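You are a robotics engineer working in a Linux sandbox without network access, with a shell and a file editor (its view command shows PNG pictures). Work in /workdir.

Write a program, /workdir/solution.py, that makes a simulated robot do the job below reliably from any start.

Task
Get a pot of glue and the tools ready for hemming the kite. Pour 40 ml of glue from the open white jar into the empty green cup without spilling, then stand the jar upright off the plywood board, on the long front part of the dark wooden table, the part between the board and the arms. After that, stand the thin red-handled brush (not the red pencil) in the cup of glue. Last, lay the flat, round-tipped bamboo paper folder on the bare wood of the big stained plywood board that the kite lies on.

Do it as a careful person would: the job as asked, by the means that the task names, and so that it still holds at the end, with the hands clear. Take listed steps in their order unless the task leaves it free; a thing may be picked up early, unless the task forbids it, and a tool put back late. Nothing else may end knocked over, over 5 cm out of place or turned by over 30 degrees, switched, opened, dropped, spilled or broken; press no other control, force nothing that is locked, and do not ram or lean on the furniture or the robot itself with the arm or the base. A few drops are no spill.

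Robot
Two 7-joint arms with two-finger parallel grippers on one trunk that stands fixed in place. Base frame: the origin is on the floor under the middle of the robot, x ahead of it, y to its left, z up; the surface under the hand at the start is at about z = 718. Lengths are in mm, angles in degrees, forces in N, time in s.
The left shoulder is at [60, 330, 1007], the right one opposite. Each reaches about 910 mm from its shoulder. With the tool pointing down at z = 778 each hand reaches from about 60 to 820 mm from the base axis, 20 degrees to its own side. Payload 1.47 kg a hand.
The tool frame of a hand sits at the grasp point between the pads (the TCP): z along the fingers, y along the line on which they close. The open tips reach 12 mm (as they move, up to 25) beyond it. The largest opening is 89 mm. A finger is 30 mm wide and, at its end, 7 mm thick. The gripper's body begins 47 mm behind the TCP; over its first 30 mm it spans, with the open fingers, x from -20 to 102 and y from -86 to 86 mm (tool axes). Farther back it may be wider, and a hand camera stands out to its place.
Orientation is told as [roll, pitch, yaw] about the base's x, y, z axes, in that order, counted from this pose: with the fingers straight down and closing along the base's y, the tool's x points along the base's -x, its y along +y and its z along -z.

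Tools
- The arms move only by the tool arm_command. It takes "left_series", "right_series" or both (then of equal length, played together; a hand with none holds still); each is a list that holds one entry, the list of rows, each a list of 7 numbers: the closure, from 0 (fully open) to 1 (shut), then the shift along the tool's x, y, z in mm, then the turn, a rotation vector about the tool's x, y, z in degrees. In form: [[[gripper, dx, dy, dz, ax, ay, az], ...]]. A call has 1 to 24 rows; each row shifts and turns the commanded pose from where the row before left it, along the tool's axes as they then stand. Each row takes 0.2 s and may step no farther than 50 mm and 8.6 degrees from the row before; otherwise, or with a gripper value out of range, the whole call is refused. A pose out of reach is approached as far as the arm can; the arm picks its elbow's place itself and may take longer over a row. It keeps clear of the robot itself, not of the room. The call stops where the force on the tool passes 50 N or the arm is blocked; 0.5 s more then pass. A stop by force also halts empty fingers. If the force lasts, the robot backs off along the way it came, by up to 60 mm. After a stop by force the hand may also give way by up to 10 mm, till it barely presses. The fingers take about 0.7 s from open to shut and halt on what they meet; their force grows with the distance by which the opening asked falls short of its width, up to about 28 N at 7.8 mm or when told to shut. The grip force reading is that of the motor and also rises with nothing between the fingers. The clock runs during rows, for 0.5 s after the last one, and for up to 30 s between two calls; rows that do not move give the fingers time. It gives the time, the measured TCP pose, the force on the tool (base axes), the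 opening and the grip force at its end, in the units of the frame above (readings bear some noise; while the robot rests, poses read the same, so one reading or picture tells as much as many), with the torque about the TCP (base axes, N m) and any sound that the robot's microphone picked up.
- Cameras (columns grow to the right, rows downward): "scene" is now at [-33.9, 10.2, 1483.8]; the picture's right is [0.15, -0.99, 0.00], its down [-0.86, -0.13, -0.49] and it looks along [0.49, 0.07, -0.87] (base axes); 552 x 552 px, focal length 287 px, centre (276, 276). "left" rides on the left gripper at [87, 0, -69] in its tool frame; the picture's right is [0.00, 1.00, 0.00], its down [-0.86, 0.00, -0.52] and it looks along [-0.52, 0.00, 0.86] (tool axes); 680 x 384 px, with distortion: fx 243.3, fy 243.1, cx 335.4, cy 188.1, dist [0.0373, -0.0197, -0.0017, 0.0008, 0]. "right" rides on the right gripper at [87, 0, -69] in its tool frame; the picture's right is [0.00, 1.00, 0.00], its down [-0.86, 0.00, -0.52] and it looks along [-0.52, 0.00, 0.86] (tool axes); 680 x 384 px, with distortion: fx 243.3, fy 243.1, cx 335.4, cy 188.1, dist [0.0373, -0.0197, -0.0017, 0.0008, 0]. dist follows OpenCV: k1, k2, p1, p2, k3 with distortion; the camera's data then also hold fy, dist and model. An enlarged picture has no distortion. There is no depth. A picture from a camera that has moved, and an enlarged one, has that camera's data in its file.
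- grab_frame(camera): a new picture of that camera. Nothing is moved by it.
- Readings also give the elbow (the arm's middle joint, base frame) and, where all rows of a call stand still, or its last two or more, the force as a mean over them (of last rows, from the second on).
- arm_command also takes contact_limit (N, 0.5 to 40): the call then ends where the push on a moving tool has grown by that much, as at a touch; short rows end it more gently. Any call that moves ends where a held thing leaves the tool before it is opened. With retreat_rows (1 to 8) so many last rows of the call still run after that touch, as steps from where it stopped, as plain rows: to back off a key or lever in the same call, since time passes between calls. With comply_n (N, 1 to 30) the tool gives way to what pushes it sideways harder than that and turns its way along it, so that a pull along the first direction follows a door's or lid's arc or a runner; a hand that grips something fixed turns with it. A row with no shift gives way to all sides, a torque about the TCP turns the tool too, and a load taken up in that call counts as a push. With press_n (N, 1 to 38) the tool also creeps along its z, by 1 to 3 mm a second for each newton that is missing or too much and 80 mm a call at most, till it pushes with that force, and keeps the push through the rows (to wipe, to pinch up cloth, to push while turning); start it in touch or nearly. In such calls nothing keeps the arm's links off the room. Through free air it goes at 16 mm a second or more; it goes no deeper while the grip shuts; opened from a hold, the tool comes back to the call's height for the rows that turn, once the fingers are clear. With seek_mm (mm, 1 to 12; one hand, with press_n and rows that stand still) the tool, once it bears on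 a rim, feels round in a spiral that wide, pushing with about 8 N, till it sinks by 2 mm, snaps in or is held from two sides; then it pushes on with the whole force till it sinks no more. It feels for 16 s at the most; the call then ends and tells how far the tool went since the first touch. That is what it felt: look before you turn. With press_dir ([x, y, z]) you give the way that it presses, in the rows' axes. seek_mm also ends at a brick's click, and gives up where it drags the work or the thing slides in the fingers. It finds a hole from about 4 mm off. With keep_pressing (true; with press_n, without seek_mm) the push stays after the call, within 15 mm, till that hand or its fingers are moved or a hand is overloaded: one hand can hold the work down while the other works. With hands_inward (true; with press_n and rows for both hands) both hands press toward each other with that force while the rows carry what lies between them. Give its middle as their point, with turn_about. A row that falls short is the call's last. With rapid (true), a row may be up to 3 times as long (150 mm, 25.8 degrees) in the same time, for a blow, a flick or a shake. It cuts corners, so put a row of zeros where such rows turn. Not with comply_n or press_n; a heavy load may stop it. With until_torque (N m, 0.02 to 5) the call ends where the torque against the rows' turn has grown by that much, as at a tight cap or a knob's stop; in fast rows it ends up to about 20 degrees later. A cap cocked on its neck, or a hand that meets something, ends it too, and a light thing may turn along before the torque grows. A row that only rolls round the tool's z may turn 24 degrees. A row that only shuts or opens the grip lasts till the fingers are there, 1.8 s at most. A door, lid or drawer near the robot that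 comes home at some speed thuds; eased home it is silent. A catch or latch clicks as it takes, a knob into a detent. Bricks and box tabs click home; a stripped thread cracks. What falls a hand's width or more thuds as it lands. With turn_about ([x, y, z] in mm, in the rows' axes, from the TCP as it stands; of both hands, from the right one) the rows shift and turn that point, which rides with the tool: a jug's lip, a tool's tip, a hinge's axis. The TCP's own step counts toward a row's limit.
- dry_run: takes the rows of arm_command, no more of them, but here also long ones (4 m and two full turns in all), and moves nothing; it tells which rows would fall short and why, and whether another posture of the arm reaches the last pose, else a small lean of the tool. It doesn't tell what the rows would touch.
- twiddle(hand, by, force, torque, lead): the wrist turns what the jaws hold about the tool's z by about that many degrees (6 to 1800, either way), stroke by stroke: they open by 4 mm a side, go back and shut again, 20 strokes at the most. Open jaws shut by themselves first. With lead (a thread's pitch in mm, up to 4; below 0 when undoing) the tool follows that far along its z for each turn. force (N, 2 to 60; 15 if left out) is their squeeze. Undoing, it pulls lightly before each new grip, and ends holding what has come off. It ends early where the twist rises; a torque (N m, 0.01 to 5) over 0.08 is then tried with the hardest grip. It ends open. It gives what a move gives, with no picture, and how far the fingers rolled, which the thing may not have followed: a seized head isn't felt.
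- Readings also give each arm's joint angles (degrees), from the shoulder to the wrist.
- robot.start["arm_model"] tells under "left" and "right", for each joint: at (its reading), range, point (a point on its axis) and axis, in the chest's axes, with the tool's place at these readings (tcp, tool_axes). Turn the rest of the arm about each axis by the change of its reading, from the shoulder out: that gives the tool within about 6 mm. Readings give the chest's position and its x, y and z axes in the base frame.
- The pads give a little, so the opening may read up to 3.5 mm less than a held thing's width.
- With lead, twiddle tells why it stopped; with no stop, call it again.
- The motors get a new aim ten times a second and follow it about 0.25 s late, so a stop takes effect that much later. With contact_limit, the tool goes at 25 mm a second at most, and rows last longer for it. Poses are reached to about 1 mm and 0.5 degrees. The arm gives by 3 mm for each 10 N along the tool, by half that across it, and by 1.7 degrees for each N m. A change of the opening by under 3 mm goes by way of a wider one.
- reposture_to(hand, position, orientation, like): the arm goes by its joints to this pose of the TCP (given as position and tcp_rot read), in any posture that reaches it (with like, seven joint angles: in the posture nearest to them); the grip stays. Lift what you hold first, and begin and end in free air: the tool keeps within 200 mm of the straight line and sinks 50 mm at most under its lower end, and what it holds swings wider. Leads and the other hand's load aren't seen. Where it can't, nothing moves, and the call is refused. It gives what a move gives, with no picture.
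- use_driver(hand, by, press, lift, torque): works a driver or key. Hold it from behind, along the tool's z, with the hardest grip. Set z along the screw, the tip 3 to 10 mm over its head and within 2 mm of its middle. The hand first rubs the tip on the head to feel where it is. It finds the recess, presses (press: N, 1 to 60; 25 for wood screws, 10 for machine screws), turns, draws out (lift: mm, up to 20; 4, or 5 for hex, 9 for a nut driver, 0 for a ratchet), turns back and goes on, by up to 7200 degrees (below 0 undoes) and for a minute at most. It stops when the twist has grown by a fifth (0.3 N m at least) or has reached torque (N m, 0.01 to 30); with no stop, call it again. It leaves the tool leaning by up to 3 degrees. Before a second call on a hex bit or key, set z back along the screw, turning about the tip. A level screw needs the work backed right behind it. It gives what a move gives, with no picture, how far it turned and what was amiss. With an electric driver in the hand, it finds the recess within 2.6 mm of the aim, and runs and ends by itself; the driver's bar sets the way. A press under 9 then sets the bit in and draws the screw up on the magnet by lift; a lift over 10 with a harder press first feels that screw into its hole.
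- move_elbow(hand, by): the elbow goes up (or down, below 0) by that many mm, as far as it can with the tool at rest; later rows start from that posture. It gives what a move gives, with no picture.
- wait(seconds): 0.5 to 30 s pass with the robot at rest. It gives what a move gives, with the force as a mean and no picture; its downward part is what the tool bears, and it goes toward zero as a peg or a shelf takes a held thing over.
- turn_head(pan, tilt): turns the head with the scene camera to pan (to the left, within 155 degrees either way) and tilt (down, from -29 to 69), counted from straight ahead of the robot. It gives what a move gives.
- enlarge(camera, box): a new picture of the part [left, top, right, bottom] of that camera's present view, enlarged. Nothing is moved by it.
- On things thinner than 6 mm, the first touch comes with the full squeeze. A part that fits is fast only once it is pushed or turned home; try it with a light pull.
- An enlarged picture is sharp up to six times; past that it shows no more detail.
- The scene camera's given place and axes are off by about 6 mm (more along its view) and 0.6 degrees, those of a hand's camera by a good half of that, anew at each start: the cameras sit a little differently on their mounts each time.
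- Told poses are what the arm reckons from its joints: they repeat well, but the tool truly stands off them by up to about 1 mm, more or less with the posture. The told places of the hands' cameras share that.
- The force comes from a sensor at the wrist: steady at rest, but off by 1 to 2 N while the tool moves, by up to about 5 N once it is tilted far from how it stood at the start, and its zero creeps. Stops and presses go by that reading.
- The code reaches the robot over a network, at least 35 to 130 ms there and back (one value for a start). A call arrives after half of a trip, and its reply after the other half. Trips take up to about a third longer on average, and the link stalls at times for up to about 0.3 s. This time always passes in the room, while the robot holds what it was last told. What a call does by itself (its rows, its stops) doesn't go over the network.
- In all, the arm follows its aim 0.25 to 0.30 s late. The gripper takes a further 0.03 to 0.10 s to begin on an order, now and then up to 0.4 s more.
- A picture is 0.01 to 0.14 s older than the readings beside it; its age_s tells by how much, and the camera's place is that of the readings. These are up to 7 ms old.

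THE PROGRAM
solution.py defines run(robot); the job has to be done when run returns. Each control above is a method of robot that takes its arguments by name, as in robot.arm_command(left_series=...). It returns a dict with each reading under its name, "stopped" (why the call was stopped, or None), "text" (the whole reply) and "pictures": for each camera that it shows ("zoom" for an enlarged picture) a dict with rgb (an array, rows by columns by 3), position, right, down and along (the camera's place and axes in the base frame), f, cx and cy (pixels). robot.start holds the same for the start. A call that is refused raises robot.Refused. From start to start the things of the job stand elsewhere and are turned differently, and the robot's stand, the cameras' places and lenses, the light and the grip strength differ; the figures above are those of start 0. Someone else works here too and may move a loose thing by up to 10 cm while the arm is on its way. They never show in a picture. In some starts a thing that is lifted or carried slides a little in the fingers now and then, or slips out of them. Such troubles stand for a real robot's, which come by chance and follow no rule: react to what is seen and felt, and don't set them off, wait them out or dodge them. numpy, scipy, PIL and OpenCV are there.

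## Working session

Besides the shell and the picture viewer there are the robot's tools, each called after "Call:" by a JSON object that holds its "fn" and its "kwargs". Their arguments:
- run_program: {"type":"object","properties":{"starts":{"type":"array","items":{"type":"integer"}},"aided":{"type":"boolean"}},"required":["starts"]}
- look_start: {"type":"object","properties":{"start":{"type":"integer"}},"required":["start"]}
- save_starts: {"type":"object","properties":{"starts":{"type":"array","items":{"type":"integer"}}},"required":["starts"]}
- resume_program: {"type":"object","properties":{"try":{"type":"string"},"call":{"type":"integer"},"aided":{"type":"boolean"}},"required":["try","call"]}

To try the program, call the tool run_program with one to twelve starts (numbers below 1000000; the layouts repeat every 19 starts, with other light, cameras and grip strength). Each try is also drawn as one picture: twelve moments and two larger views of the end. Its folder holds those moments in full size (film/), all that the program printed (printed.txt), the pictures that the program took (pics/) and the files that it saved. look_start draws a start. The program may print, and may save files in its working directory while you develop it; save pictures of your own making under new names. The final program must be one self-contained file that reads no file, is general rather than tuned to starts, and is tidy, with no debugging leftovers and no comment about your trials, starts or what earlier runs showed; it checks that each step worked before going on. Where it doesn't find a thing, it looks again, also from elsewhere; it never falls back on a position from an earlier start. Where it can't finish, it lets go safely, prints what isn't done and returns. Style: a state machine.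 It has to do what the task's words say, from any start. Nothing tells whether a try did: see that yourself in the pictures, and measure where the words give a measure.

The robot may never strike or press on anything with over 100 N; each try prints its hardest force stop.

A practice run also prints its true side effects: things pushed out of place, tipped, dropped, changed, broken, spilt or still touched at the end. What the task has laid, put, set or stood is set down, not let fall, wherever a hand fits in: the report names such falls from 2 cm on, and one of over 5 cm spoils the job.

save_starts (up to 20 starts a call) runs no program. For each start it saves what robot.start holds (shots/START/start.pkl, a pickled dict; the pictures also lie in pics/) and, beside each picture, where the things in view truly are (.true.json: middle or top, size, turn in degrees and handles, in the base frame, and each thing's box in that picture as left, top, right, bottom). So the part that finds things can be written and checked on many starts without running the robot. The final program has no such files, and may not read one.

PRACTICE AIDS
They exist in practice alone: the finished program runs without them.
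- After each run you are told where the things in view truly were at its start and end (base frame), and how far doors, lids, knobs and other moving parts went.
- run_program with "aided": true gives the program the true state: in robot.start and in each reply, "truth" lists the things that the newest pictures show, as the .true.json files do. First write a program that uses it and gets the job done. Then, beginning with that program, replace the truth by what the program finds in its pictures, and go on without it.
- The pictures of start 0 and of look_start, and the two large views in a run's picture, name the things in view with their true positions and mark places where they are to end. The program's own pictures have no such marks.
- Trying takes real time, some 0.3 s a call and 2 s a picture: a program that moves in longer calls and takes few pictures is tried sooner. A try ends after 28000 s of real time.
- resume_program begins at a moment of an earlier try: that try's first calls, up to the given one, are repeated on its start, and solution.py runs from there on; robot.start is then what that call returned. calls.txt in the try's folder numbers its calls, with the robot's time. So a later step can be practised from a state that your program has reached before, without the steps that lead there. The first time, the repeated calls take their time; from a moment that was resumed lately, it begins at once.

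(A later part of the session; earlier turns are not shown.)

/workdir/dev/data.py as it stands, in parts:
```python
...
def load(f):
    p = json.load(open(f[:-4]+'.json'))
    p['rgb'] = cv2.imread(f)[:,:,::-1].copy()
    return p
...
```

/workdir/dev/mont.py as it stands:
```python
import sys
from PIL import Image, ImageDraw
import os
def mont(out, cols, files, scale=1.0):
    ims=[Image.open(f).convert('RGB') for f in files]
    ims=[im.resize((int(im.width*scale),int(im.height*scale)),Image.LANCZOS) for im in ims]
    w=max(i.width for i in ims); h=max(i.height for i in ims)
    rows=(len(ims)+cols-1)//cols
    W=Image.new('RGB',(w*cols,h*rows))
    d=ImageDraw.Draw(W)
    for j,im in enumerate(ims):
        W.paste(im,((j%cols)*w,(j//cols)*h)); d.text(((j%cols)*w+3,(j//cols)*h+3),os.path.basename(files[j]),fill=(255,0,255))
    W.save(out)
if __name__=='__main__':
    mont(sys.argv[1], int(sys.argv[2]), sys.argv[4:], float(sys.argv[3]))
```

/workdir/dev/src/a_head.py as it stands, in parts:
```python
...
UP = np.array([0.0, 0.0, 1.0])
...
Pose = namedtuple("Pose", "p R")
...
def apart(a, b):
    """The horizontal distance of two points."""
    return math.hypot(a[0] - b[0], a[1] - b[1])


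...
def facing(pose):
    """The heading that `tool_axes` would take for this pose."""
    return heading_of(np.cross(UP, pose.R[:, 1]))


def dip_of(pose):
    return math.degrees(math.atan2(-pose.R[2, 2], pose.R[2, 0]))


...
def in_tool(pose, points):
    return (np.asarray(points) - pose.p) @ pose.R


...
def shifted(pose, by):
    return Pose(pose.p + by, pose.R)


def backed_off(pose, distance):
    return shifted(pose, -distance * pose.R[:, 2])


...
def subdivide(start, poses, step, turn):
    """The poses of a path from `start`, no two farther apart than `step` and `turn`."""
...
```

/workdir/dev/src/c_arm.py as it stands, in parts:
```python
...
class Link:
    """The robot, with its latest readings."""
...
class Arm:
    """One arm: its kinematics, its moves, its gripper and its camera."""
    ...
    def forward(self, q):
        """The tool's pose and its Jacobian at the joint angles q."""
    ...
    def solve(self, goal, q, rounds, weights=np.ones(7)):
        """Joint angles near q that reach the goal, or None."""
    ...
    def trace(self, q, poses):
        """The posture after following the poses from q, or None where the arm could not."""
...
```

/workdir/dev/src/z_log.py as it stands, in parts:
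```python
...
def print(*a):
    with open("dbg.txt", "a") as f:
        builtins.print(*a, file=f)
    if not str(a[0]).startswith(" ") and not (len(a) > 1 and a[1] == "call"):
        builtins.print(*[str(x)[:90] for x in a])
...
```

```bash
cd /workdir; for s in 25 3; do echo == $s; cut -c1-220 runs/015_start$s/dbg.txt | grep -v "level\|   jar " | head -150; done
```

```text
== 25
SURVEY call 0 t 0.0 cpu 0 right [74, -44, -40, 122, -27, 94, -139] w 88.8
   glimpse 6 cup [  5.8 -10.5]
   glimpse 7 jar [  8.4 -12.1]
   glimpse 8 folder [ 9.7 -7.7]
TAKE_JAR call 8 t 8.0 cpu 3 right [-38, 1, -7, 98, 0, 82, -45] w 88.8
   confirm 11 jar [0.2 5.9]
   confirm 15 jar [3.  8.1]
   confirm 17 jar [1.4 5.8]
   moved 20 TAKE_JAR jar [817.0, -104.0, 766.0] -58.0 -> [816.0, -102.0, 766.0] -57.0 0
   lens error [  1.9  -2.1 -11.8]
BRING_JAR call 22 t 27.3 cpu 3 right [5, 62, 8, 70, 100, 36, -130] w 66.4
   confirm 27 cup [-7.4 12.8]
   confirm 29 cup [-3.8  2.5]
   confirm 32 cup [-3.7  2.5]
POUR call 33 t 36.6 cpu 3 right [21, 9, 2, 128, 9, 43, -89] w 66.4
POUR call 38 t 42.3 cpu 3 right [28, 10, 1, 125, -13, 48, -67] w 66.4
POUR call 42 t 48.1 cpu 3 right [31, 12, 0, 122, -19, 53, -61] w 66.4
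POUR call 46 t 54.9 cpu 4 right [34, 13, 0, 120, -26, 56, -54] w 66.4
CHECK_LEVEL call 50 t 61.5 cpu 4 right [36, 15, 1, 118, -28, 61, -52] w 66.4
SET_JAR_DOWN call 53 t 66.3 cpu 4 right [20, 9, 3, 128, 8, 43, -88] w 66.4
   stop 61 arm_command stopped in row 17 (right hand): the force on the tool changed by as much as [449.8, 158.0, 754.9] [0.4, 0.0, -0.3]
SURVEY call 64 t 86.7 cpu 5 right [16, 42, 11, 78, 57, 89, -121] w 88.8
   moved 67 SURVEY jar [452.0, 154.0, 805.0] 25.0 -> [453.0, 154.0, 764.0] 26.0 0
   glimpse 69 cup [  5.8 -10.5]
   glimpse 70 jar [  3.5 -11. ]
   glimpse 72 brush [  6.1 -10.1]
   glimpse 73 folder [  1.5 -13.1]
TAKE_BRUSH call 73 t 90.8 cpu 7 right [-40, 1, -5, 98, 0, 82, -45] w 88.8
   confirm 76 brush [-3.5  5.3]
   confirm 80 brush [-2.7 -3.6]
   stop 82 arm_command stopped in row 14 (right hand): the force on the tool changed by as much as [670.1, -28.6, 744.4] [0.4, -0.1, 0.8]
   stop 86 arm_command stopped in row 2 (right hand): the held thing left the tool; the commanded  [670.3, -28.2, 777.4] [0.7, 0.1, 0.2]
TAKE_BRUSH: the right arm was stopped: stopped in row 2 (right hand): the held thing left the tool; the commanded pose is now the measured one
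RECOVER call 86 t 112.8 cpu 7 right [25, 55, 2, 65, -2, 60, -69] w 0.0
SURVEY call 88 t 116.5 cpu 7 right [25, 50, 3, 45, -3, 86, -69] w 0.0
   glimpse 93 cup [  5.8 -10.5]
   glimpse 94 jar [  3.5 -11. ]
   glimpse 96 brush [ 5.6 -9.9]
   glimpse 97 folder [  1.5 -13.1]
TAKE_BRUSH call 97 t 120.5 cpu 9 right [-39, 0, -6, 98, 0, 82, -45] w 0.0
   confirm 100 brush [ 2.5 -3.5]
   confirm 105 brush [ 0.6 -7.6]
   stop 107 arm_command stopped in row 12 (left hand): the force on the tool changed by as much as  [672.9, -26.6, 746.9] [-0.5, 0.1, 0.6]
BRING_BRUSH call 111 t 143.9 cpu 10 left [27, 55, 0, 65, 12, 54, 116] w 6.7
   brush 112 [-132.6    0.    51.8] 12.4
   stop 114 arm_command stopped in row 11 (left hand): the held thing left the tool; the commanded  [688.8, 50.3, 789.9] [0.0, 0.5, -0.3]
BRING_BRUSH: the left arm was stopped: stopped in row 11 (left hand): the held thing left the tool; the commanded pose is now the measured one
RECOVER call 114 t 147.3 cpu 10 left [17, 65, 9, 46, 3, 75, 60] w 0.0
RECOVER: the left arm fell short of its goal
RECOVER call 116 t 150.1 cpu 10 left [18, 69, 9, 24, 2, 93, 61] w 0.0
RECOVER: the left arm fell short of its goal
RECOVER call 117 t 151.0 cpu 10 left [18, 71, 9, 20, 2, 95, 61] w 0.0
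RECOVER: the left arm fell short of its goal
RECOVER call 118 t 152.1 cpu 10 left [16, 65, 11, 29, 0, 92, 62] w 0.0
RECOVER: the left arm fell short of its goal
RECOVER call 119 t 153.0 cpu 10 left [17, 67, 11, 25, 0, 94, 62] w 0.0
RECOVER: the left arm fell short of its goal
RECOVER call 120 t 153.9 cpu 10 left [17, 68, 11, 23, 0, 95, 62] w 0.0
RECOVER: the left arm fell short of its goal
RECOVER call 121 t 154.7 cpu 10 left [16, 66, 11, 24, 0, 95, 62] w 0.0
RECOVER: the left arm fell short of its goal
RECOVER call 122 t 155.5 cpu 10 left [16, 66, 11, 24, 0, 96, 62] w 0.0
RECOVER: the left arm fell short of its goal
RECOVER call 123 t 156.3 cpu 10 left [17, 67, 11, 20, 0, 98, 62] w 0.0
RECOVER: the left arm fell short of its goal
RECOVER call 124 t 157.3 cpu 10 left [16, 65, 11, 22, 0, 98, 62] w 0.0
RECOVER: the left arm fell short of its goal
RECOVER call 125 t 158.3 cpu 10 left [16, 64, 12, 23, 0, 98, 62] w 0.0
RECOVER: the left arm fell short of its goal
RECOVER call 126 t 159.3 cpu 10 left [16, 62, 11, 26, 1, 97, 62] w 0.0
RECOVER: the left arm fell short of its goal
RECOVER call 128 t 161.4 cpu 10 left [17, 64, 11, 21, 0, 100, 62] w 0.0
SURVEY call 129 t 162.2 cpu 10 left [17, 63, 11, 21, 0, 101, 62] w 0.0
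   moved 132 SURVEY brush [678.0, -73.0, 765.0] -85.0 -> [666.0, -26.0, 723.0] -110.0 3
   glimpse 134 cup [  5.8 -10.5]
   glimpse 135 jar [  3.5 -11. ]
   glimpse 137 brush [ 7.  -8.7]
   glimpse 138 folder [  1.5 -13.1]
GIVE_UP call 138 t 166.2 cpu 13 left [-41, 0, -4, 98, 0, 82, -45] w 0.0
Not done: stand the brush in the cup; lay the folder on the board
END t 166.2
== 3
SURVEY call 0 t 0.0 cpu 0 right [84, -23, -50, 116, -17, 79, -140] w 88.7
   glimpse 6 cup [-1. -8.]
   glimpse 7 jar [-3.2 -5.3]
   glimpse 8 folder [ -1.9 -10.2]
TAKE_JAR call 8 t 8.4 cpu 2 right [-30, 1, -15, 98, 0, 82, -46] w 88.7
   confirm 11 jar [2.4 2.1]
   confirm 15 jar [1.8 2.7]
   confirm 17 jar [1.2 2.5]
   lens error [ 0.2 -0.5 -4.4]
BRING_JAR call 22 t 27.2 cpu 3 right [16, 70, 7, 55, 93, 35, -119] w 66.9
   FAULT lookout
BRING_JAR: injected
SET_JAR_DOWN call 25 t 31.7 cpu 3 right [6, 47, 4, 95, 56, 85, -145] w 66.9
   stop 31 arm_command stopped in row 16 (right hand): the force on the tool changed by as much as [809.5, 22.6, 756.3] [1.6, -0.2, -0.1]
SURVEY call 34 t 46.2 cpu 3 right [6, 40, 10, 83, 87, 38, -114] w 88.7
   moved 37 SURVEY jar [808.0, 19.0, 807.0] 101.0 -> [808.0, 20.0, 766.0] 101.0 0
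   glimpse 39 cup [-1.1 -8. ]
   glimpse 40 jar [-3.1 -5.2]
   glimpse 41 folder [-1.7 -9.2]
TAKE_JAR call 41 t 50.6 cpu 5 right [-40, 1, -5, 98, 0, 82, -45] w 88.7
   confirm 44 jar [2.6 2.1]
   confirm 48 jar [1.7 3.5]
   confirm 50 jar [1.1 2.4]
   lens error [ 1.1 -1.  -3.7]
BRING_JAR call 55 t 70.3 cpu 5 right [16, 70, 7, 55, 93, 35, -120] w 66.9
   confirm 60 cup [-3.2  5.8]
   FAULT cup_hidden
BRING_JAR: injected
RECOVER call 61 t 79.0 cpu 6 right [45, 17, -4, 111, 9, 52, -87] w 66.9
   glimpse 68 cup [-1.  -7.8]
BRING_JAR call 68 t 88.2 cpu 6 right [4, 16, -4, 115, 52, 99, -141] w 66.9
   confirm 74 cup [-3.1  6.3]
   confirm 76 cup [-0.1  0.8]
   confirm 79 cup [-0.2  0.7]
POUR call 80 t 97.2 cpu 6 right [50, 20, -9, 113, 12, 48, -91] w 65.9
POUR call 85 t 102.4 cpu 6 right [62, 22, -16, 110, -5, 51, -74] w 65.9
POUR call 89 t 108.0 cpu 6 right [65, 24, -18, 107, -10, 55, -68] w 65.2
POUR call 93 t 114.8 cpu 7 right [68, 25, -19, 106, -15, 58, -64] w 65.2
CHECK_LEVEL call 97 t 121.1 cpu 7 right [69, 26, -19, 104, -18, 60, -62] w 65.5
SET_JAR_DOWN call 100 t 126.1 cpu 7 right [46, 20, -8, 114, 21, 48, -100] w 65.5
   stop 108 arm_command stopped in row 22 (right hand): the arm was blocked (forearm on something o [299.8, 329.6, 772.1] [3.8, -1.0, -1.5]
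   stop 109 arm_command stopped in row 11 (right hand): the force on the tool changed by as much as [299.7, 329.7, 761.3] [4.1, -1.0, 0.3]
SURVEY call 112 t 150.3 cpu 7 right [37, 64, 16, 46, 57, 93, -114] w 88.7
   moved 115 SURVEY jar [285.0, 319.0, 800.0] -160.0 -> [296.0, 332.0, 764.0] -162.0 0
   moved 115 SURVEY cup [417.0, 80.0, 761.0] 58.0 -> [400.0, 58.0, 761.0] 52.0 0
   glimpse 117 cup [-0.1 -7.7]
   glimpse 118 jar [ -2.2 -10.8]
   glimpse 119 brush None
   glimpse 123 folder [-2.8 -8.6]
TAKE_BRUSH call 123 t 153.9 cpu 10 right [-38, 1, -6, 98, 0, 82, -45] w 88.7
   confirm 126 brush [-1.6 -2.3]
   confirm 130 brush [0.2 2.1]
   stop 132 arm_command stopped in row 13 (right hand): the force on the tool changed by as much as [651.1, -260.5, 744.8] [0.3, 0.1, -0.2]
BRING_BRUSH call 136 t 174.8 cpu 10 right [8, 36, -1, 97, 1, 47, 108] w 6.8
   brush 137 [-135.     0.    18.2] -1.8
   stop 139 arm_command stopped in row 8 (right hand): the held thing left the tool; the commanded  [638.8, -229.8, 788.8] [0.6, 0.4, -0.6]
BRING_BRUSH: the right arm was stopped: stopped in row 8 (right hand): the held thing left the tool; the commanded pose is now the measured one
RECOVER call 139 t 177.2 cpu 10 right [6, 35, 5, 98, -4, 47, 80] w 0.0
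SURVEY call 141 t 180.6 cpu 10 right [6, 23, 5, 87, -2, 70, 79] w 0.0
   moved 144 SURVEY brush [661.0, -213.0, 765.0] 78.0 -> [652.0, -206.0, 723.0] 84.0 0
   glimpse 146 cup [-0.  -7.7]
   glimpse 147 jar [ -2.2 -10.8]
   glimpse 149 brush [-1.  -8.6]
   glimpse 150 folder [-2.6 -7.9]
TAKE_BRUSH call 150 t 184.9 cpu 13 right [-33, 0, -12, 98, 0, 81, -45] w 0.0
   confirm 153 brush [-1.4 -2.9]
   confirm 157 brush [-0.  2.]
   stop 159 arm_command stopped in row 13 (right hand): the force on the tool changed by as much as [647.1, -253.7, 744.4] [0.0, 0.2, 0.6]
BRING_BRUSH call 163 t 207.0 cpu 13 right [8, 36, -1, 98, 1, 46, 103] w 6.8
   brush 164 [-135.     0.    18.3] -1.8
   FAULT cup_hidden_brush
BRING_BRUSH: injected
RECOVER call 168 t 218.3 cpu 13 right [-31, 51, 66, 100, -5, 68, -104] w 6.8
   glimpse 173 cup [-0.  -7.6]
BRING_BRUSH call 173 t 222.0 cpu 14 right [-59, 42, 74, 99, -3, 90, -117] w 6.8
   brush 174 [-134.1    0.    17.6] -2.1
   confirm 179 cup [-1.7  1.8]
   head [-1.6  9.5  0. ]
STAND_BRUSH call 180 t 228.3 cpu 14 right [-19, 61, 64, 77, -14, 86, -108] w 6.8
   brush 181 [-133.1    0.    18.2] -1.8
   brush 183 [-133.1    0.    18.3] -1.8
SURVEY call 187 t 240.3 cpu 14 right [-22, 64, 73, 85, 3, 86, -103] w 38.0
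   moved 190 SURVEY brush [382.0, 69.0, 916.0] -32.0 -> [378.0, 69.0, 793.0] -27.0 54
   glimpse 192 cup [-1.7  1.8]
   glimpse 193 jar [-3.8 -1.3]
   glimpse 195 folder [-4.1  1.5]
TAKE_FOLDER call 195 t 243.7 cpu 16 right [-48, 0, 3, 98, 0, 82, -45] w 38.0
   confirm 198 folder [2.8 6.8]
   confirm 202 folder [2.6 5.8]
   stop 204 arm_command stopped in row 13 (right hand): the force on the tool changed by as much as [518.0, 123.0, 741.1] [0.7, 0.1, 0.5]
LAY_FOLDER call 208 t 265.2 cpu 17 right [43, 46, 2, 80, -2, 54, -33] w 22.0
   FAULT giveup_folder
LAY_FOLDER: injected
GIVE_UP call 209 t 266.2 cpu 17 right [41, 33, 3, 103, -2, 44, -35] w 22.0
Not done: lay the folder on the board
PUT_BACK call 209 t 266.2 cpu 17 right [41, 33, 3, 103, -2, 44, -35] w 22.0
   stop 215 arm_command stopped in row 4 (right hand): the force on the tool changed by as much as  [517.9, 123.1, 744.1] [0.4, -0.2, 0.7]
END t 285.5
```

```bash
cd /workdir; ls runs/015_start3 runs/015_start3/film; grep -n "" runs/015_start3/calls.txt | sed -n 98,115p | cut -c1-250; grep -n "stop 10[89]" runs/015_start3/dbg.txt; cat runs/015_start3/printed.txt | tail -20; grep -l "forearm\|blocked" runs/*/dbg.txt runs/*/printed.txt
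```

```text
runs/015_start3:
calls.txt
dbg.txt
film
film.png
log.json
pics
printed.txt
solution.py

runs/015_start3/film:
00_0s.png
01_20s.png
02_38s.png
03_56s.png
04_76s.png
05_102s.png
06_121s.png
07_154s.png
08_171s.png
09_206s.png
10_244s.png
11_286s.png
98:98 124.0 s arm_command
99:99 126.1 s wait
100:100 126.2 s enlarge
101:101 129.6 s arm_command
102:102 131.6 s wait
103:103 131.7 s enlarge
104:104 132.4 s dry_run
105:105 136.8 s arm_command
106:106 136.9 s enlarge
107:107 137.9 s arm_command
108:108 142.9 s arm_command
109:109 145.6 s arm_command
110:110 146.8 s arm_command
111:111 148.8 s arm_command
112:112 150.3 s arm_command
113:113 152.8 s reposture_to
114:114 153.9 s turn_head
115:115 154.0 s grab_frame
63:   stop 108 arm_command stopped in row 22 (right hand): the arm was blocked (forearm on something o [299.8, 329.6, 772.1] [3.8, -1.0, -1.5]
64:   stop 109 arm_command stopped in row 11 (right hand): the force on the tool changed by as much as [299.7, 329.7, 761.3] [4.1, -1.0, 0.3]
BRING_JAR: injected
BRING_JAR: injected
BRING_BRUSH: the right arm was stopped: stopped in row 8 (right hand): the held thing left
BRING_BRUSH: injected
LAY_FOLDER: injected
Not done: lay the folder on the board
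END t 285.5
runs/015_start3/dbg.txt
```

```bash
cd /workdir; cut -c1-200 runs/015_start0/dbg.txt | grep -v "level\|   jar \|glimpse" | sed -n 1,140p; cat dev/t4.py dev/t5.py
```

```text
SURVEY call 0 t 0.0 cpu 0 right [62, -31, -24, 120, -12, 89, -138] w 88.9
TAKE_JAR call 8 t 7.3 cpu 3 right [-34, 0, -11, 98, 0, 82, -45] w 88.9
   confirm 11 jar [-1.2  5.1]
   confirm 15 jar [0.5 6.1]
   confirm 17 jar [0.4 5.3]
   moved 20 TAKE_JAR jar [719.0, 20.0, 766.0] 116.0 -> [718.0, 22.0, 766.0] 116.0 0
   lens error [ 0.7 -2.2 -3.5]
BRING_JAR call 22 t 26.3 cpu 3 right [14, 53, 8, 84, 106, 39, -138] w 65.1
   FAULT lifted
BRING_JAR: injected
SET_JAR_DOWN call 22 t 26.3 cpu 3 right [14, 53, 8, 84, 106, 39, -138] w 65.1
   stop 28 arm_command stopped in row 16 (right hand): the force on the tool changed by as much as [720.0, 25.2, 756.8] [0.3, -0.1, 0.3]
SURVEY call 31 t 38.5 cpu 3 right [8, 26, 8, 103, 95, 43, -124] w 88.9
   moved 34 SURVEY jar [718.0, 22.0, 806.0] 116.0 -> [718.0, 22.0, 766.0] 116.0 0
TAKE_JAR call 38 t 43.0 cpu 5 right [-42, 0, -3, 98, 0, 82, -45] w 88.9
   confirm 41 jar [-1.4  4.8]
   confirm 45 jar [-0.1  5.3]
   confirm 47 jar [-0.1  5.3]
   moved 50 TAKE_JAR jar [718.0, 22.0, 766.0] 116.0 -> [716.0, 24.0, 766.0] 117.0 0
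   lens error [ 1.3 -1.7 -3.2]
BRING_JAR call 52 t 62.6 cpu 6 right [14, 53, 9, 84, 107, 38, -139] w 65.5
   confirm 57 cup [-5.   3.4]
   confirm 59 cup [-2.6 -0.1]
   confirm 62 cup [-2.5 -0. ]
POUR call 63 t 70.2 cpu 6 right [46, 32, -16, 95, 18, 55, -94] w 65.1
POUR call 68 t 75.6 cpu 6 right [56, 34, -22, 92, 3, 57, -80] w 65.1
POUR call 72 t 81.3 cpu 6 right [61, 37, -26, 90, 0, 60, -77] w 65.1
POUR call 76 t 88.0 cpu 6 right [64, 38, -28, 88, -4, 63, -73] w 65.1
   FAULT midpour
POUR: injected
SET_JAR_DOWN call 78 t 94.3 cpu 6 right [64, 39, -28, 87, -5, 64, -72] w 65.1
   stop 87 arm_command stopped in row 12 (right hand): the force on the tool changed by as much as [718.5, 27.7, 762.2] [0.4, 0.0, 0.3]
SURVEY call 90 t 117.6 cpu 7 right [13, 25, 2, 104, 98, 44, -124] w 88.9
   moved 93 SURVEY jar [714.0, 23.0, 803.0] 115.0 -> [715.0, 22.0, 766.0] 115.0 0
TAKE_JAR call 97 t 121.4 cpu 9 right [-39, 0, -6, 98, 0, 82, -45] w 88.9
   confirm 100 jar [-1.2  5.4]
   confirm 104 jar [0.5 6.2]
   confirm 106 jar [0.4 6. ]
   moved 109 TAKE_JAR jar [715.0, 22.0, 766.0] 115.0 -> [713.0, 25.0, 766.0] 116.0 0
   lens error [ 0.4 -2.2 -2.8]
BRING_JAR call 111 t 140.3 cpu 9 right [15, 53, 9, 85, 107, 39, -139] w 65.5
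   confirm 116 cup [-5.   3.4]
   confirm 118 cup [-2.8 -0.3]
   confirm 121 cup [-2.8  0. ]
CHECK_LEVEL call 122 t 147.9 cpu 10 right [47, 32, -18, 95, 19, 55, -95] w 65.5
SET_JAR_DOWN call 125 t 151.1 cpu 10 right [47, 32, -18, 95, 19, 55, -94] w 65.5
   stop 133 arm_command stopped in row 15 (right hand): the force on the tool changed by as much as [385.4, 253.3, 757.3] [0.0, 0.6, 0.0]
SURVEY call 136 t 171.6 cpu 11 right [32, 10, 16, 124, 108, 39, -134] w 88.9
   moved 139 SURVEY jar [385.0, 250.0, 805.0] 143.0 -> [385.0, 248.0, 764.0] 142.0 0
TAKE_BRUSH call 145 t 176.3 cpu 13 right [-37, 0, -8, 98, 0, 82, -45] w 88.9
   FAULT brush_noway
MOVE_BRUSH call 145 t 176.3 cpu 13 right [-37, 0, -8, 98, 0, 82, -45] w 88.9
   confirm 148 brush [5.4 2.7]
   confirm 152 brush [4.4 1. ]
   stop 154 arm_command stopped in row 13 (right hand): the force on the tool changed by as much as [682.0, -248.1, 744.4] [0.0, -0.1, 0.4]
   stop 161 arm_command stopped in row 15 (right hand): the force on the tool changed by as much as [692.5, 18.3, 746.7] [0.1, 0.3, 0.8]
SURVEY call 165 t 211.2 cpu 14 right [36, 36, -10, 69, 6, 76, 145] w 38.1
   moved 168 SURVEY brush [677.0, -249.0, 723.0] -84.0 -> [693.0, 17.0, 723.0] -120.0 2
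TAKE_BRUSH call 174 t 216.8 cpu 16 right [-34, 1, -11, 98, 0, 82, -45] w 38.1
   confirm 177 brush [4.7 5.5]
   confirm 181 brush [8.4 7. ]
   stop 183 arm_command stopped in row 13 (left hand): the force on the tool changed by as much as  [727.3, 68.5, 744.8] [-0.5, 0.2, 0.3]
BRING_BRUSH call 187 t 238.1 cpu 16 left [22, 69, -1, 39, 1, 73, 81] w 6.6
   brush 188 [-144.6    0.    28.5] 2.4
   stop 190 arm_command stopped in row 8 (left hand): the held thing left the tool; the commanded p [665.6, -9.9, 788.0] [-0.9, -0.4, 0.1]
BRING_BRUSH: the left arm was stopped: stopped in row 8 (left hand): the held thing left the tool; the commanded pose is now the measured one
RECOVER call 190 t 240.4 cpu 17 left [29, 58, 1, 58, 0, 64, 83] w 0.0
SURVEY call 192 t 243.9 cpu 17 left [29, 63, 0, 21, 0, 96, 83] w 0.0
   moved 195 SURVEY brush [697.0, 15.0, 766.0] -120.0 -> [692.0, -5.0, 723.0] -120.0 175
TAKE_BRUSH call 201 t 248.3 cpu 19 left [-34, 0, -11, 98, 0, 82, -45] w 0.0
   confirm 204 brush [4.2 4.4]
   confirm 208 brush [8.6 5.9]
   stop 210 arm_command stopped in row 12 (left hand): the force on the tool changed by as much as  [725.8, 44.6, 744.8] [-0.2, 0.0, 0.3]
BRING_BRUSH call 214 t 270.2 cpu 19 left [23, 75, -1, 27, 0, 78, 83] w 6.6
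   brush 215 [-144.7    0.    27.9] 2.1
   confirm 220 cup [ 2.9 -2.7]
   head [0. 0. 0.]
STAND_BRUSH call 221 t 277.4 cpu 20 left [66, 27, -10, 99, -33, 70, 123] w 6.6
   brush 222 [-143.     0.    26.1] 1.4
   FAULT brush_badhold
STAND_BRUSH: injected
PUT_BACK call 223 t 280.2 cpu 20 left [70, 28, -20, 102, -63, 85, 129] w 6.6
   stop 228 arm_command stopped in row 4 (left hand): the force on the tool changed by as much as w [724.6, 44.2, 745.2] [-0.1, 0.4, -0.1]
RECOVER call 229 t 295.3 cpu 20 left [25, 80, -6, 24, 6, 76, 82] w 36.8
RECOVER: the left arm fell short of its goal
RECOVER call 231 t 297.9 cpu 20 left [24, 72, -3, 27, 3, 81, 83] w 36.8
RECOVER: the left arm fell short of its goal
RECOVER call 232 t 299.1 cpu 20 left [24, 74, -2, 20, 2, 86, 83] w 36.8
RECOVER: the left arm fell short of its goal
RECOVER call 233 t 300.2 cpu 20 left [23, 69, 0, 27, 0, 84, 84] w 36.8
RECOVER: the left arm fell short of its goal
RECOVER call 234 t 301.2 cpu 20 left [23, 70, 0, 23, 0, 87, 84] w 36.8
RECOVER: the left arm fell short of its goal
RECOVER call 235 t 302.2 cpu 20 left [23, 69, 0, 23, 0, 88, 84] w 36.8
RECOVER: the left arm fell short of its goal
RECOVER call 236 t 303.2 cpu 20 left [23, 66, 1, 25, -1, 88, 84] w 36.8
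RECOVER: the left arm fell short of its goal
RECOVER call 237 t 304.1 cpu 20 left [23, 67, 1, 22, -1, 90, 84] w 36.8
RECOVER: the left arm fell short of its goal
RECOVER call 238 t 305.3 cpu 20 left [23, 64, 1, 26, -1, 90, 84] w 36.8
RECOVER: the left arm fell short of its goal
RECOVER call 239 t 306.4 cpu 20 left [23, 61, 1, 29, -1, 89, 84] w 36.8
RECOVER: the left arm fell short of its goal
RECOVER call 241 t 308.7 cpu 20 left [23, 63, 1, 24, -1, 92, 84] w 36.8
SURVEY call 243 t 311.1 cpu 20 left [24, 62, -4, 23, 4, 93, 82] w 36.8
   moved 246 SURVEY brush [429.0, -69.0, 834.0] -130.0 -> [695.0, -9.0, 723.0] -120.0 175
TAKE_BRUSH call 252 t 315.4 cpu 22 left [-34, 0, -11, 98, 0, 82, -45] w 36.8
   confirm 255 brush [4.7 5.4]
   confirm 259 brush [8.8 7.1]
   stop 261 arm_command stopped in row 12 (left hand): the force on the tool changed by as much as  [725.8, 38.2, 747.5] [-0.8, 0.4, 0.0]
BRING_BRUSH call 265 t 336.0 cpu 22 left [29, 75, -5, 28, -7, 77, 90] w 6.6
   brush 266 [-141.8    0.    19.6] -1.2
   confirm 271 cup [ 3.1 -2.5]
   head [0. 0. 0.]
STAND_BRUSH call 272 t 343.1 cpu 23 left [68, 29, -10, 98, -36, 72, 125] w 6.6
   brush 273 [-141.     0.    18.4] -1.7
   brush 275 [-139.9    0.    19. ] -1.4
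SURVEY call 279 t 355.2 cpu 23 left [70, 28, -15, 100, -55, 84, 127] w 38.1
   moved 282 SURVEY cup [528.0, 60.0, 761.0] 35.0 -> [527.0, 56.0, 761.0] 36.0 0
   moved 282 SURVEY brush [538.0, 68.0, 912.0] -130.0 -> [545.0, 73.0, 794.0] -131.0 125
TAKE_FOLDER call 287 t 360.4 cpu 25 left [-34, 1, -11, 98, 0, 82, -45] w 38.1
   confirm 290 folder [-6.2 -3.8]
   confirm 294 folder [-7.  -3.6]
   stop 296 arm_command stopped in row 13 (right hand): the force on the tool changed by as much as [480.9, -129.3, 741.0] [-0.3, -0.1, 0.1]
LAY_FOLDER call 300 t 381.6 cpu 26 right [4, 18, 21, 129, -11, 35, -142] w 22.0
   stop 303 arm_command stopped in row 12 (right hand): the force on the tool changed by as much as [674.0, -200.5, 746.3] [-0.3, 0.1, 0.4]
SURVEY call 307 t 394.0 cpu 27 right [10, 32, 3, 74, -2, 74, -77] w 50.0
   moved 310 SURVEY folder [488.0, -126.0, 721.0] -5.0 -> [672.0, -207.0, 723.0] -90.0 0
All done; the cup holds about 38 ml of glue.
END t 397.7
import pickle, time, types, sys
sys.path.insert(0,'/workdir/dev')
from kin import truth
from data import *
exec(''.join(open('/workdir/dev/src/'+n+'.py').read() for n in ('a_head','b_see','c_arm','d_plan')))
def f(r): return None if r is None else (r.arm.name[0], round(facing(r.poses[-1])), round(dip_of(r.poses[-1])), np.degrees(r.last_posture).round().astype(int).tolist())
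def g(r,start):
    if r is None: return None
    P=r.poses; mid=(P[0].p+P[8].p)/2
    return f"L{P[4].p[2]-mid[2]:.0f} B{apart(P[4].p,mid):.0f} S{8*wrap(facing(P[1])-facing(P[0])):.0f} h{facing(P[9]):.0f}"
def fi(g):
    t=time.time(); r=next(filter(None,g),None); return r, round(time.time()-t,1)
SURF={}
for e in entries('010*'):
    if e['camera']=='scene' and e['state']=='SURVEY' and e['k']==1 and e['done']==3: SURF.setdefault(e['truth']['board']['top'][1],e)
SURF={k:Surfaces(Picture(load(e['file']))) for k,e in SURF.items()}
rng=np.random.default_rng(int(sys.argv[1])); J=float(sys.argv[2]); V=len(sys.argv)>3
for i in range(19):
    robot=types.SimpleNamespace(start=pickle.load(open(f'/workdir/shots/{i}/start.pkl','rb')))
    L=Link(robot); arms=[Arm(L,n) for n in ('right','left')]
    T=truth(i); S=SURF[T['plywood work board']['top'][1]]
    def th(n):
        c=np.array(T[n]['centre'],float)+J*level(rng.uniform(0,360)); c[0]=max(c[0],215); return Thing(at_height(c,719 if 'jar' in n else 718), level(T[n]['yaw']))
    jar,cup,br,fo=map(th,('glue jar','rinse cup','glue brush','bamboo paper folder'))
    cols=[(*cup.at[:2],CUP_RIM,803)]+S.columns(); hold=JAR_HOLD; out=[]
    on=lambda a,q,st:pour_routes(a,q,st,hold,cup,cols)
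    r,t=fi(take_routes(arms,[None]*2,lambda a:jar_approaches(a,jar),89,cols,on)); out.append(('jar',f(r),t))
    bad=r is None
    if r:
        a=r.arm; st=shifted(r.poses[-1],42*UP); pr,t=fi(on(a,r.last_posture,st)); out.append(g(pr,st))
        up=pour_pose(hold,cup,facing(pr.poses[-1]),0,15); q=a.trace(pr.last_posture,pr.poses[::-1][:4]+[up])
        if q is None: print('NOQ',i); continue
        L.readings[a.name+'_joint angles']=np.degrees(q); L.readings[a.name+'_position']=up.p; L.readings[a.name+'_tcp_rot']=Rotation.from_matrix(up.R@TOOL_DOWN).as_euler('xyz',degrees=True)
        S.table=S.table|(S.points[...,0]<540)&(S.points[...,0]>200)&(S.points[...,1]>-150)
        pls=[(s,facing(up)+tt) for s,tt in product(S.places_for_jar(cup,fo,a.side),(0,-25,25,-50))]
        d,t=fi(jar_down_routes(a,hold,pls,cols,35)); bad|=d is None
        b,tb=fi(jar_down_routes(a,hold,[(jar.at,facing(st))],cols,0)); out.append(('back',None if b is None else (1,),tb))
        if d: jp=in_room(d.poses[-3],hold.point); cols=cols+[(*jp[:2],JAR_RADIUS,812)]; out.append(('down',jp[:2].round().tolist(),t)); out.append(g(d,up))
    on=lambda a,q,gr:brush_routes(a,q,gr,brush_hold(gr),cup,fo,cols)
    r,t=fi(take_routes(arms,[None]*2,lambda a:handle_approaches(a,br,38),38,cols,on)); out.append(('brush',f(r),t)); bad|=r is None
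    if r:
        c,t=fi(on(r.arm,r.last_posture,shifted(r.poses[-1],42*UP))); out.append(g(c,shifted(r.poses[-1],42*UP))); lean=level(facing(c.poses[-1]))
        cols=cols+[(*(cup.at + o * lean)[:2], 0.3 * o, TABLE_Z + 50 + 1.25 * o) for o in (40, 60, 80)]
    pl=S.places_on_board()
    on=lambda a,q,gr:board_routes(a,q,gr,middle_hold(gr,fo),pl,cols)
    r,t=fi(take_routes(arms,[None]*2,lambda a:middle_approaches(a,fo,50),50,cols,on)); out.append(('folder',f(r),t)); bad|=r is None
    if r: c,t=fi(on(r.arm,r.last_posture,shifted(r.poses[-1],42*UP))); out.append(g(c,shifted(r.poses[-1],42*UP)))
    if bad: print('BAD',i,[o[:2] if isinstance(o,tuple) and o[1] is None else '' for o in out],[x.at[:2].round().tolist() for x in (jar,cup,br,fo)],round(heading_of(br.along)),round(heading_of(fo.along)))
    elif V: print(i,*[f'| {o[0]} {o[1] and o[1][:2]} {o[2]}s' if isinstance(o,tuple) else o for o in out])
import pickle, time, types, sys
sys.path.insert(0,'/workdir/dev')
from kin import truth
from data import *
exec(''.join(open('/workdir/dev/src/'+n+'.py').read() for n in ('a_head','b_see','c_arm','d_plan')))
def fi(g):
    t=time.time(); r=next(filter(None,g),None); return r, round(time.time()-t,1)
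SURF={}
for e in entries('010*'):
    if e['camera']=='scene' and e['state']=='SURVEY' and e['k']==1 and e['done']==3: SURF.setdefault(e['truth']['board']['top'][1],e)
SURF={k:Surfaces(Picture(load(e['file']))) for k,e in SURF.items()}
what=sys.argv[1]; rng=np.random.default_rng(int(sys.argv[2])); N=int(sys.argv[3]); nb=0; TT=[]
for n in range(N):
    i=rng.integers(19)
    robot=types.SimpleNamespace(start=pickle.load(open(f'/workdir/shots/{i}/start.pkl','rb')))
    L=Link(robot); arms=[Arm(L,n) for n in ('right','left')]
    T=truth(i); yb=T['plywood work board']['top'][1]; S=SURF[yb]
    def th(n): return Thing(at_height(T[n]['centre'],719 if 'jar' in n else 718), level(T[n]['yaw']))
    jar,cup,br,fo=map(th,('glue jar','rinse cup','glue brush','bamboo paper folder'))
    cols=[(*cup.at[:2],CUP_RIM,803)]+S.columns()
    def moved(t,R,A):
        while True:
            m=Thing(t.at+rng.uniform(.4,1)*R*level(rng.uniform(0,360)),level(heading_of(t.along)+rng.uniform(-A,A)))
            pts=m.at+np.linspace(-80,80,9)[:,None]*m.along*(what!='jar')
            C=np.array(cols)
            if (np.linalg.norm(pts[:,None,:2]-C[:,:2],axis=2)-C[:,2]).min()>(8 if what!='jar' else 45) and pts[:,0].min()>200 and pts[:,1].min()>yb-310: return m
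    R,A=float(sys.argv[4]),float(sys.argv[5])
    if what!='jar': cols.append((min(cup.at[0]-80,480),cup.at[1]+230,JAR_RADIUS,812))
    if what=='brush':
        t=moved(br,R,A); app=lambda a:handle_approaches(a,t,38); op=38; on=lambda a,q,gr:brush_routes(a,q,gr,brush_hold(gr),cup,fo,cols)
    elif what=='folder':
        lean=level(arms[0].bearing(cup.at)+70); t=moved(fo,R,A); cols+=[(*(cup.at + o * lean)[:2], 0.3 * o, TABLE_Z + 50 + 1.25 * o) for o in (40, 60, 80)]
        pl=S.places_on_board(); app=lambda a:middle_approaches(a,t,50); op=50; on=lambda a,q,gr:board_routes(a,q,gr,middle_hold(gr,t),pl,cols)
    else:
        t=moved(jar,R,A); app=lambda a:jar_approaches(a,t); op=89; on=lambda a,q,st:pour_routes(a,q,st,JAR_HOLD,cup,cols)
    r,tt=fi(take_routes(arms,[None]*2,app,op,cols,on)); TT.append(tt)
    if r is None and what=='brush':
        pl=S.places_on_board(); app=lambda a:middle_approaches(a,t,38); on=lambda a,q,gr:board_routes(a,q,gr,middle_hold(gr,t),pl,cols)
        r,tt=fi(take_routes(arms,[None]*2,app,op,cols,on)); print('(reloc',r is not None,tt,end=') ')
    if r is None:
        nb+=1; why=[]
        for a in arms:
            for poses in app(a):
                g=clearance(poses,hand_spheres(op),cols); why.append(f'{g:.0f}' if g<=4 else 'P' if a.posture(poses[0]) is None else 'K' if not route(a,poses) else 'O')
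            why.append('/')
        print(i,'yb',yb,'at',t.at[:2].round(),round(heading_of(t.along)),'cup',cup.at[:2],''.join(w if len(w)==1 and not w.isdigit() else 'c' for w in why),tt)
print(what,'bad',nb,'of',N,'time q50/90/max',np.quantile(TT,[.5,.9,1]))
```

```bash
cd /workdir; python3 dev/mont.py pics/m.png 2 1.0 runs/015_start3/film/06_121s.png runs/015_start3/film/07_154s.png; ls runs/015_start3/pics | sed -n 1,80p | tr '\n' ' '; python3 - <<'E'
import pickle
s=pickle.load(open('shots/3/start.pkl','rb'))
m=s['arm_model']['right']
for k,v in m.items(): print(k,v)
E
```

```text
000_left.json 000_left.png 000_right.json 000_right.png 000_scene.json 000_scene.png 005_scene.json 005_scene.png 006_zoom.json 006_zoom.png 007_zoom.json 007_zoom.png 008_zoom.json 008_zoom.png 009_zoom.json 009_zoom.png 013_zoom.json 013_zoom.png 017_zoom.json 017_zoom.png 020_zoom.json 020_zoom.png 023_zoom.json 023_zoom.png 027_zoom.json 027_zoom.png 031_zoom.json 031_zoom.png 034_zoom.json 034_zoom.png 045_scene.json 045_scene.png 046_zoom.json 046_zoom.png 047_zoom.json 047_zoom.png 048_zoom.json 048_zoom.png 049_zoom.json 049_zoom.png 053_zoom.json 053_zoom.png 057_zoom.json 057_zoom.png 060_zoom.json 060_zoom.png 064_zoom.json 064_zoom.png 067_zoom.json 067_zoom.png 071_zoom.json 071_zoom.png 072_zoom.json 072_zoom.png 081_zoom.json 081_zoom.png 082_zoom.json 082_zoom.png 083_zoom.json 083_zoom.png 087_zoom.json 087_zoom.png 088_zoom.json 088_zoom.png 091_zoom.json 091_zoom.png 093_zoom.json 093_zoom.png 094_zoom.json 094_zoom.png 095_zoom.json 095_zoom.png 100_zoom.json 100_zoom.png 101_zoom.json 101_zoom.png 105_zoom.json 105_zoom.png 106_zoom.json 106_zoom.png at [83.89, -22.68, -49.8, 116.27, -17.45, 79.3, -140.26]
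range [[-175.0, 175.0], [-116.0, 118.0], [-175.0, 175.0], [-3.0, 181.0], [-175.0, 175.0], [-95.0, 178.0], [-175.0, 175.0]]
point [[60.0, -330.0, 0.0], [60.0, -330.0, 0.0], [48.0, -442.4, 270.3], [91.2, -415.5, 283.4], [375.5, -209.6, 292.6], [375.5, -209.6, 292.6], [434.0, -161.1, 195.6]]
axis [[0.0, 0.0, 1.0], [-0.9943, 0.1064, 0.0], [-0.041, -0.3835, 0.9226], [-0.5668, 0.7694, 0.2946], [0.756, 0.6278, -0.1852], [-0.6389, 0.7693, 0.0], [0.0004, 0.0002, -1.0]]
slides [False, False, False, False, False, False, False]
tcp [434.0, -161.0, 45.8]
tool_axes [[-1.0, 0.0005, -0.0004], [0.0005, 1.0, 0.0002], [0.0004, 0.0002, -1.0]]
```

View /workdir/runs/015_start3/film.png

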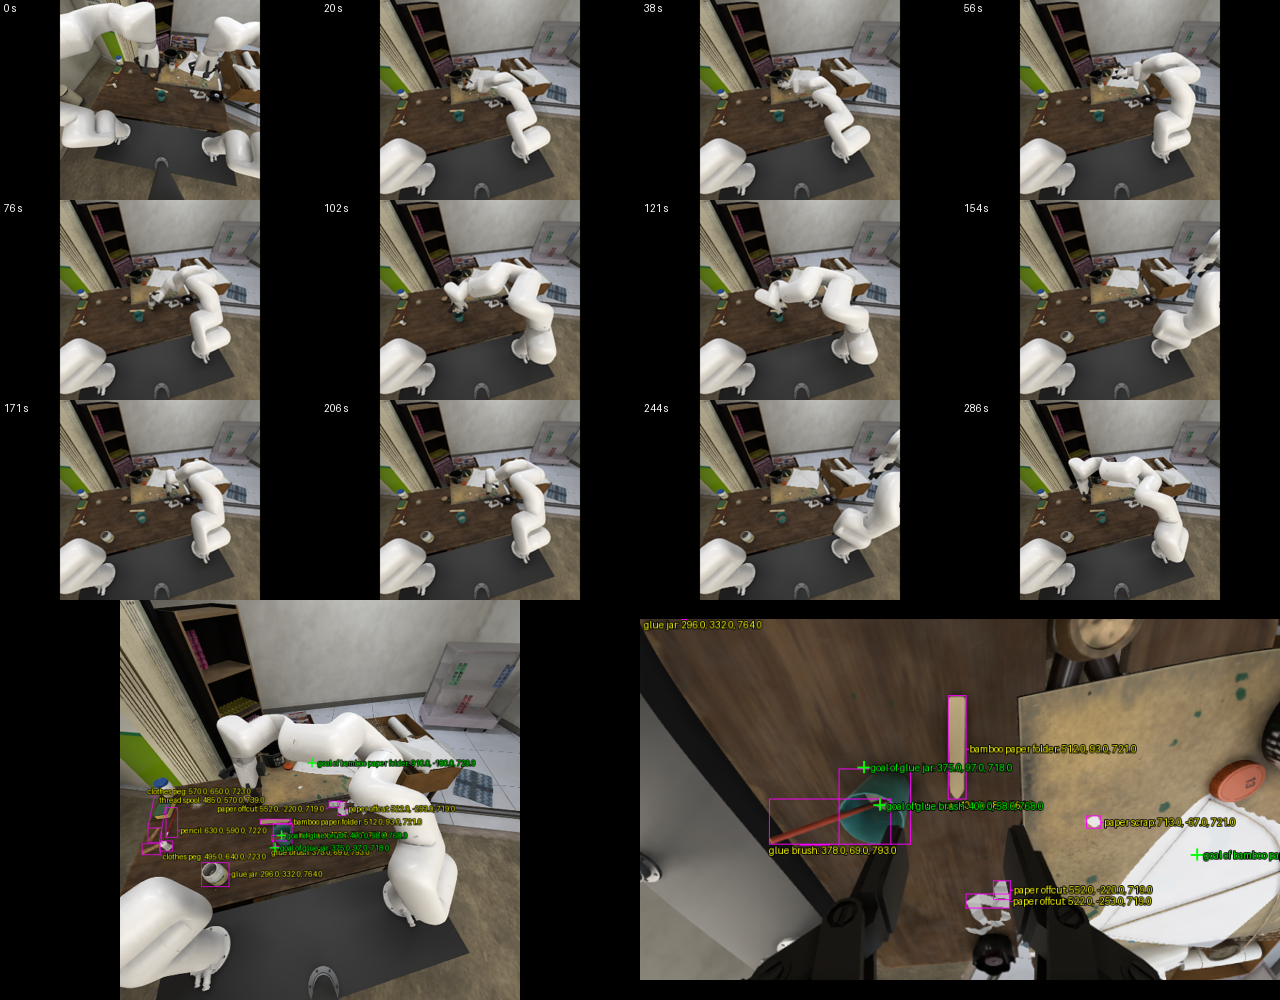

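```bash
cd /workdir; cat dev/data.py; cat > dev/w1.py <<'E'
import pickle, time, types, sys, json, glob, re
sys.path.insert(0,'/workdir/dev')
exec(''.join(open('/workdir/dev/src/'+n+'.py').read() for n in ('a_head','b_see','c_arm','d_plan')))
np.set_printoptions(suppress=True,precision=0,linewidth=200)
robot=types.SimpleNamespace(start=pickle.load(open(f'/workdir/shots/3/start.pkl','rb')))
L=Link(robot); arms={n:Arm(L,n) for n in ('right','left')}
def joints_at(self,q):
    R, t = np.eye(3), np.zeros(3); pts=[]; ax=[]
    for i, angle in enumerate(q - self.rest):
        p=R @ self.points[i] + t; pts.append(p); ax.append(R@self.axes[i])
        K = self.crosses[i]
        R = R @ (np.eye(3) + math.sin(angle) * K + (1 - math.cos(angle)) * K @ K)
        t = p - R @ self.points[i]
    return np.array(pts),np.array(ax)
a=arms['right']
log=json.load(open('/workdir/runs/015_start3/log.json'))
e=[e for e in log if e['n']==106][0]
P=Pose(np.array([299.8,329.6,772.1]),np.array(e['R']))
print(e['p'],facing(P),dip_of(P))
q=np.radians([37, 64, 16, 46, 57, 93, -114])
print(a.forward(q)[0].p)
q2=a.trace(q,[shifted(backed_off(P,85),0*UP),P]); print(np.degrees(q2))
pts,ax=joints_at(a,q2); print(pts); print(ax.round(2)*100)
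cup=np.array([417,80,803])
for k in np.linspace(0,1,11):
    w=pts[3]+(pts[4]-pts[3])*k
    b=apart(w,cup)-38; print(k,w,round(b),round(w[2]-803),round(math.hypot(max(b,0),max(w[2]-803,0))))
print(in_tool(P,pts[4]))
E
python3 dev/w1.py
```

```text
import json, glob, os, sys, numpy as np, cv2
def load(f):
    p = json.load(open(f[:-4]+'.json'))
    p['rgb'] = cv2.imread(f)[:,:,::-1].copy()
    return p
def entries(pattern):
    for d in sorted(glob.glob('/workdir/runs/'+pattern)):
        if not os.path.exists(d+'/log.json'): continue
        log = json.load(open(d+'/log.json'))
        files = sorted(f for f in glob.glob(d+'/pics/*.png') if not os.path.basename(f).startswith('000'))
        assert len(files)==len(log), (d,len(files),len(log))
        k=0; last=None
        for e,f in zip(log,files):
            k = k+1 if e['state']==last else 0
            last=e['state']
            e['file']=f; e['k']=k; e['run']=os.path.basename(d)
            yield e
def sheet(ims, cols, out, w=None):
    H=max(i.shape[0] for i in ims); W=max(i.shape[1] for i in ims)
    rows=(len(ims)+cols-1)//cols
    S=np.zeros((rows*H,cols*W,3),np.uint8)
    for n,i in enumerate(ims):
        i=np.nan_to_num(i).clip(0,255).astype(np.uint8)
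        if i.ndim==2: i=np.dstack([i]*3)
        S[n//cols*H:n//cols*H+i.shape[0], n%cols*W:n%cols*W+i.shape[1]]=i
    if w: S=cv2.resize(S,(w,int(S.shape[0]*w/S.shape[1])),interpolation=cv2.INTER_AREA)
    cv2.imwrite(out,S[:,:,::-1])
def label(im,t):
    im=np.ascontiguousarray(np.nan_to_num(im).clip(0,255).astype(np.uint8))
    if im.ndim==2: im=np.dstack([im]*3)
    cv2.putText(im,t,(4,18),0,0.6,(255,0,255),2); return im
[287.6, 317.0, 794.4] 148.1731041850849 14.898612200496093
[366. 287. 960.]AttributeError: 'NoneType' object has no attribute 'degrees'

The above exception was the direct cause of the following exception:

Traceback (most recent call last):
  File "/workdir/dev/w1.py", line 22, in <module>
    q2=a.trace(q,[shifted(backed_off(P,85),0*UP),P]); print(np.degrees(q2))
                                                            ~~~~~~~~~~^^^^
TypeError: loop of ufunc does not support argument 0 of type NoneType which has no callable degrees method
```

```bash
cd /workdir; grep -n "   jar \|level" runs/015_start3/dbg.txt | sed -n 8,40p | cut -c1-200; python3 - <<'E'
s=open('dev/w1.py').read()
s=s.replace("q2=a.trace(q,[shifted(backed_off(P,85),0*UP),P]); print(np.degrees(q2))","""
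q2=q
for pose in subdivide(a.forward(q)[0],[backed_off(P,85),P],20,5): q2=a.solve(pose,q2,30); print(np.degrees(q2))
""")
open('dev/w1.py','w').write(s)
E
python3 dev/w1.py
```

```text
39:   jar 69 ([51.3, 0.5, -21.2], 22) ([8.0, -0.0, -6.0], 22)
40:   jar 73 ([51.9, 0.6, -21.0], 22) ([8.0, -0.0, -6.0], 22)
43:   jar 78 ([50.2, 0.0, -21.3], 23) ([8.0, -0.0, -5.0], 23)
45:   level 80 BRING_JAR tilt 0.0 true 61 ml 0.0 True hold [ 51.    0.  -20.6] 22.0
47:   jar 84 ([49.5, 0.0, -21.5], 24) ([8.0, -0.0, -5.0], 23)
48:   level 85 POUR tilt 78.0 true 77 ml 0.0 True hold [ 51.    0.  -20.6] 22.0
50:   jar 88 ([51.8, 1.0, -18.4], 20) ([9.0, -0.0, -1.0], 21)
51:   level 89 POUR tilt 84.0 true 85 ml 0.0 True hold [ 51.    0.  -20.6] 22.0
53:   jar 92 ([51.4, 1.0, -18.2], 20) ([10.0, -0.0, -2.0], 21)
54:   level 93 POUR tilt 90.0 true 91 ml 32.3 True hold [ 51.    0.  -20.6] 22.0
56:   jar 96 ([55.1, 0.5, -14.8], 15) ([12.0, -0.0, 0.0], 19)
57:   level 97 POUR tilt 90.3 true 96 ml 43.6 True hold [ 55.1   0.5 -14.8] 15.0
59:   level 100 CHECK_LEVEL tilt 90.3 true 59 ml 43.2 True hold [ 55.1   0.5 -14.8] 15.0
61:   jar 103 ([52.2, 0.6, -14.0], 15) ([6.0, 0.0, 2.0], 10)
62:   jar 106 ([52.3, 0.5, -13.5], 14) ([6.0, 0.0, 2.0], 10)
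[287.6, 317.0, 794.4] 148.1731041850849 14.898612200496093
[366. 287. 960.]
[  37.   65.   16.   46.   57.   93. -115.]
[  37.   67.   16.   46.   57.   92. -116.]
[  37.   69.   15.   45.   57.   92. -117.]
[  38.   71.   15.   44.   56.   92. -117.]
[  38.   74.   15.   42.   56.   92. -118.]
[  38.   77.   15.   39.   56.   92. -118.]
[  39.   81.   15.   35.   56.   92. -117.]
[  39.   86.   15.   29.   55.   93. -116.]AttributeError: 'NoneType' object has no attribute 'degrees'

The above exception was the direct cause of the following exception:

Traceback (most recent call last):
  File "/workdir/dev/w1.py", line 24, in <module>
    for pose in subdivide(a.forward(q)[0],[backed_off(P,85),P],20,5): q2=a.solve(pose,q2,30); print(np.degrees(q2))
                                                                                                    ~~~~~~~~~~^^^^
TypeError: loop of ufunc does not support argument 0 of type NoneType which has no callable degrees method
```

```bash
cd /workdir; python3 - <<'E'
s=open('dev/w1.py').read()
s=s.replace("[backed_off(P,85),P]","[shifted(P,100*UP),P]")
open('dev/w1.py','w').write(s)
E
python3 dev/w1.py
```

```text
[287.6, 317.0, 794.4] 148.1731041850849 14.898612200496093
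[366. 287. 960.]
[  38.   64.   16.   49.   57.   91. -115.]
[  39.   64.   16.   50.   58.   89. -116.]
[  40.   65.   16.   52.   58.   87. -117.]
[  41.   66.   16.   53.   58.   86. -117.]
[  42.   67.   17.   53.   59.   84. -118.]
[  43.   68.   17.   53.   59.   83. -118.]
[  43.   70.   17.   52.   59.   83. -119.]
[  44.   73.   16.   50.   59.   82. -120.]
[  44.   76.   16.   48.   58.   82. -121.]
[  44.   79.   16.   44.   58.   83. -121.]
[  45.   83.   16.   40.   58.   83. -121.]
[[  60. -330. 1007.]
 [  60. -330. 1007.]
 [ 266. -124. 1041.]
 [ 260. -110.  991.]
 [ 460.  154.  873.]
 [ 460.  154.  873.]
 [ 423.  253.  811.]]
[[  0.   0. 100.]
 [-71.  71.   0.]
 [ 70.  70.  12.]
 [-70.  66.  28.]
 [ 46.  71. -53.]
 [  8.  55.  83.]
 [-82.  51. -26.]]
0.0 [ 260. -110.  991.] 208 188 281
0.1 [280. -83. 979.] 175 176 249
0.2 [300. -57. 968.] 142 165 218
0.30000000000000004 [320. -31. 956.] 109 153 188
0.4 [340.  -4. 944.] 76 141 160
0.5 [360.  22. 932.] 43 129 136
0.6000000000000001 [380.  49. 920.] 11 117 118
0.7000000000000001 [400.  75. 909.] -20 106 106
0.8 [420. 101. 897.] -17 94 94
0.9 [440. 128. 885.] 15 82 83
1.0 [460. 154. 873.] 47 70 85
[  39.  -65. -247.]
```

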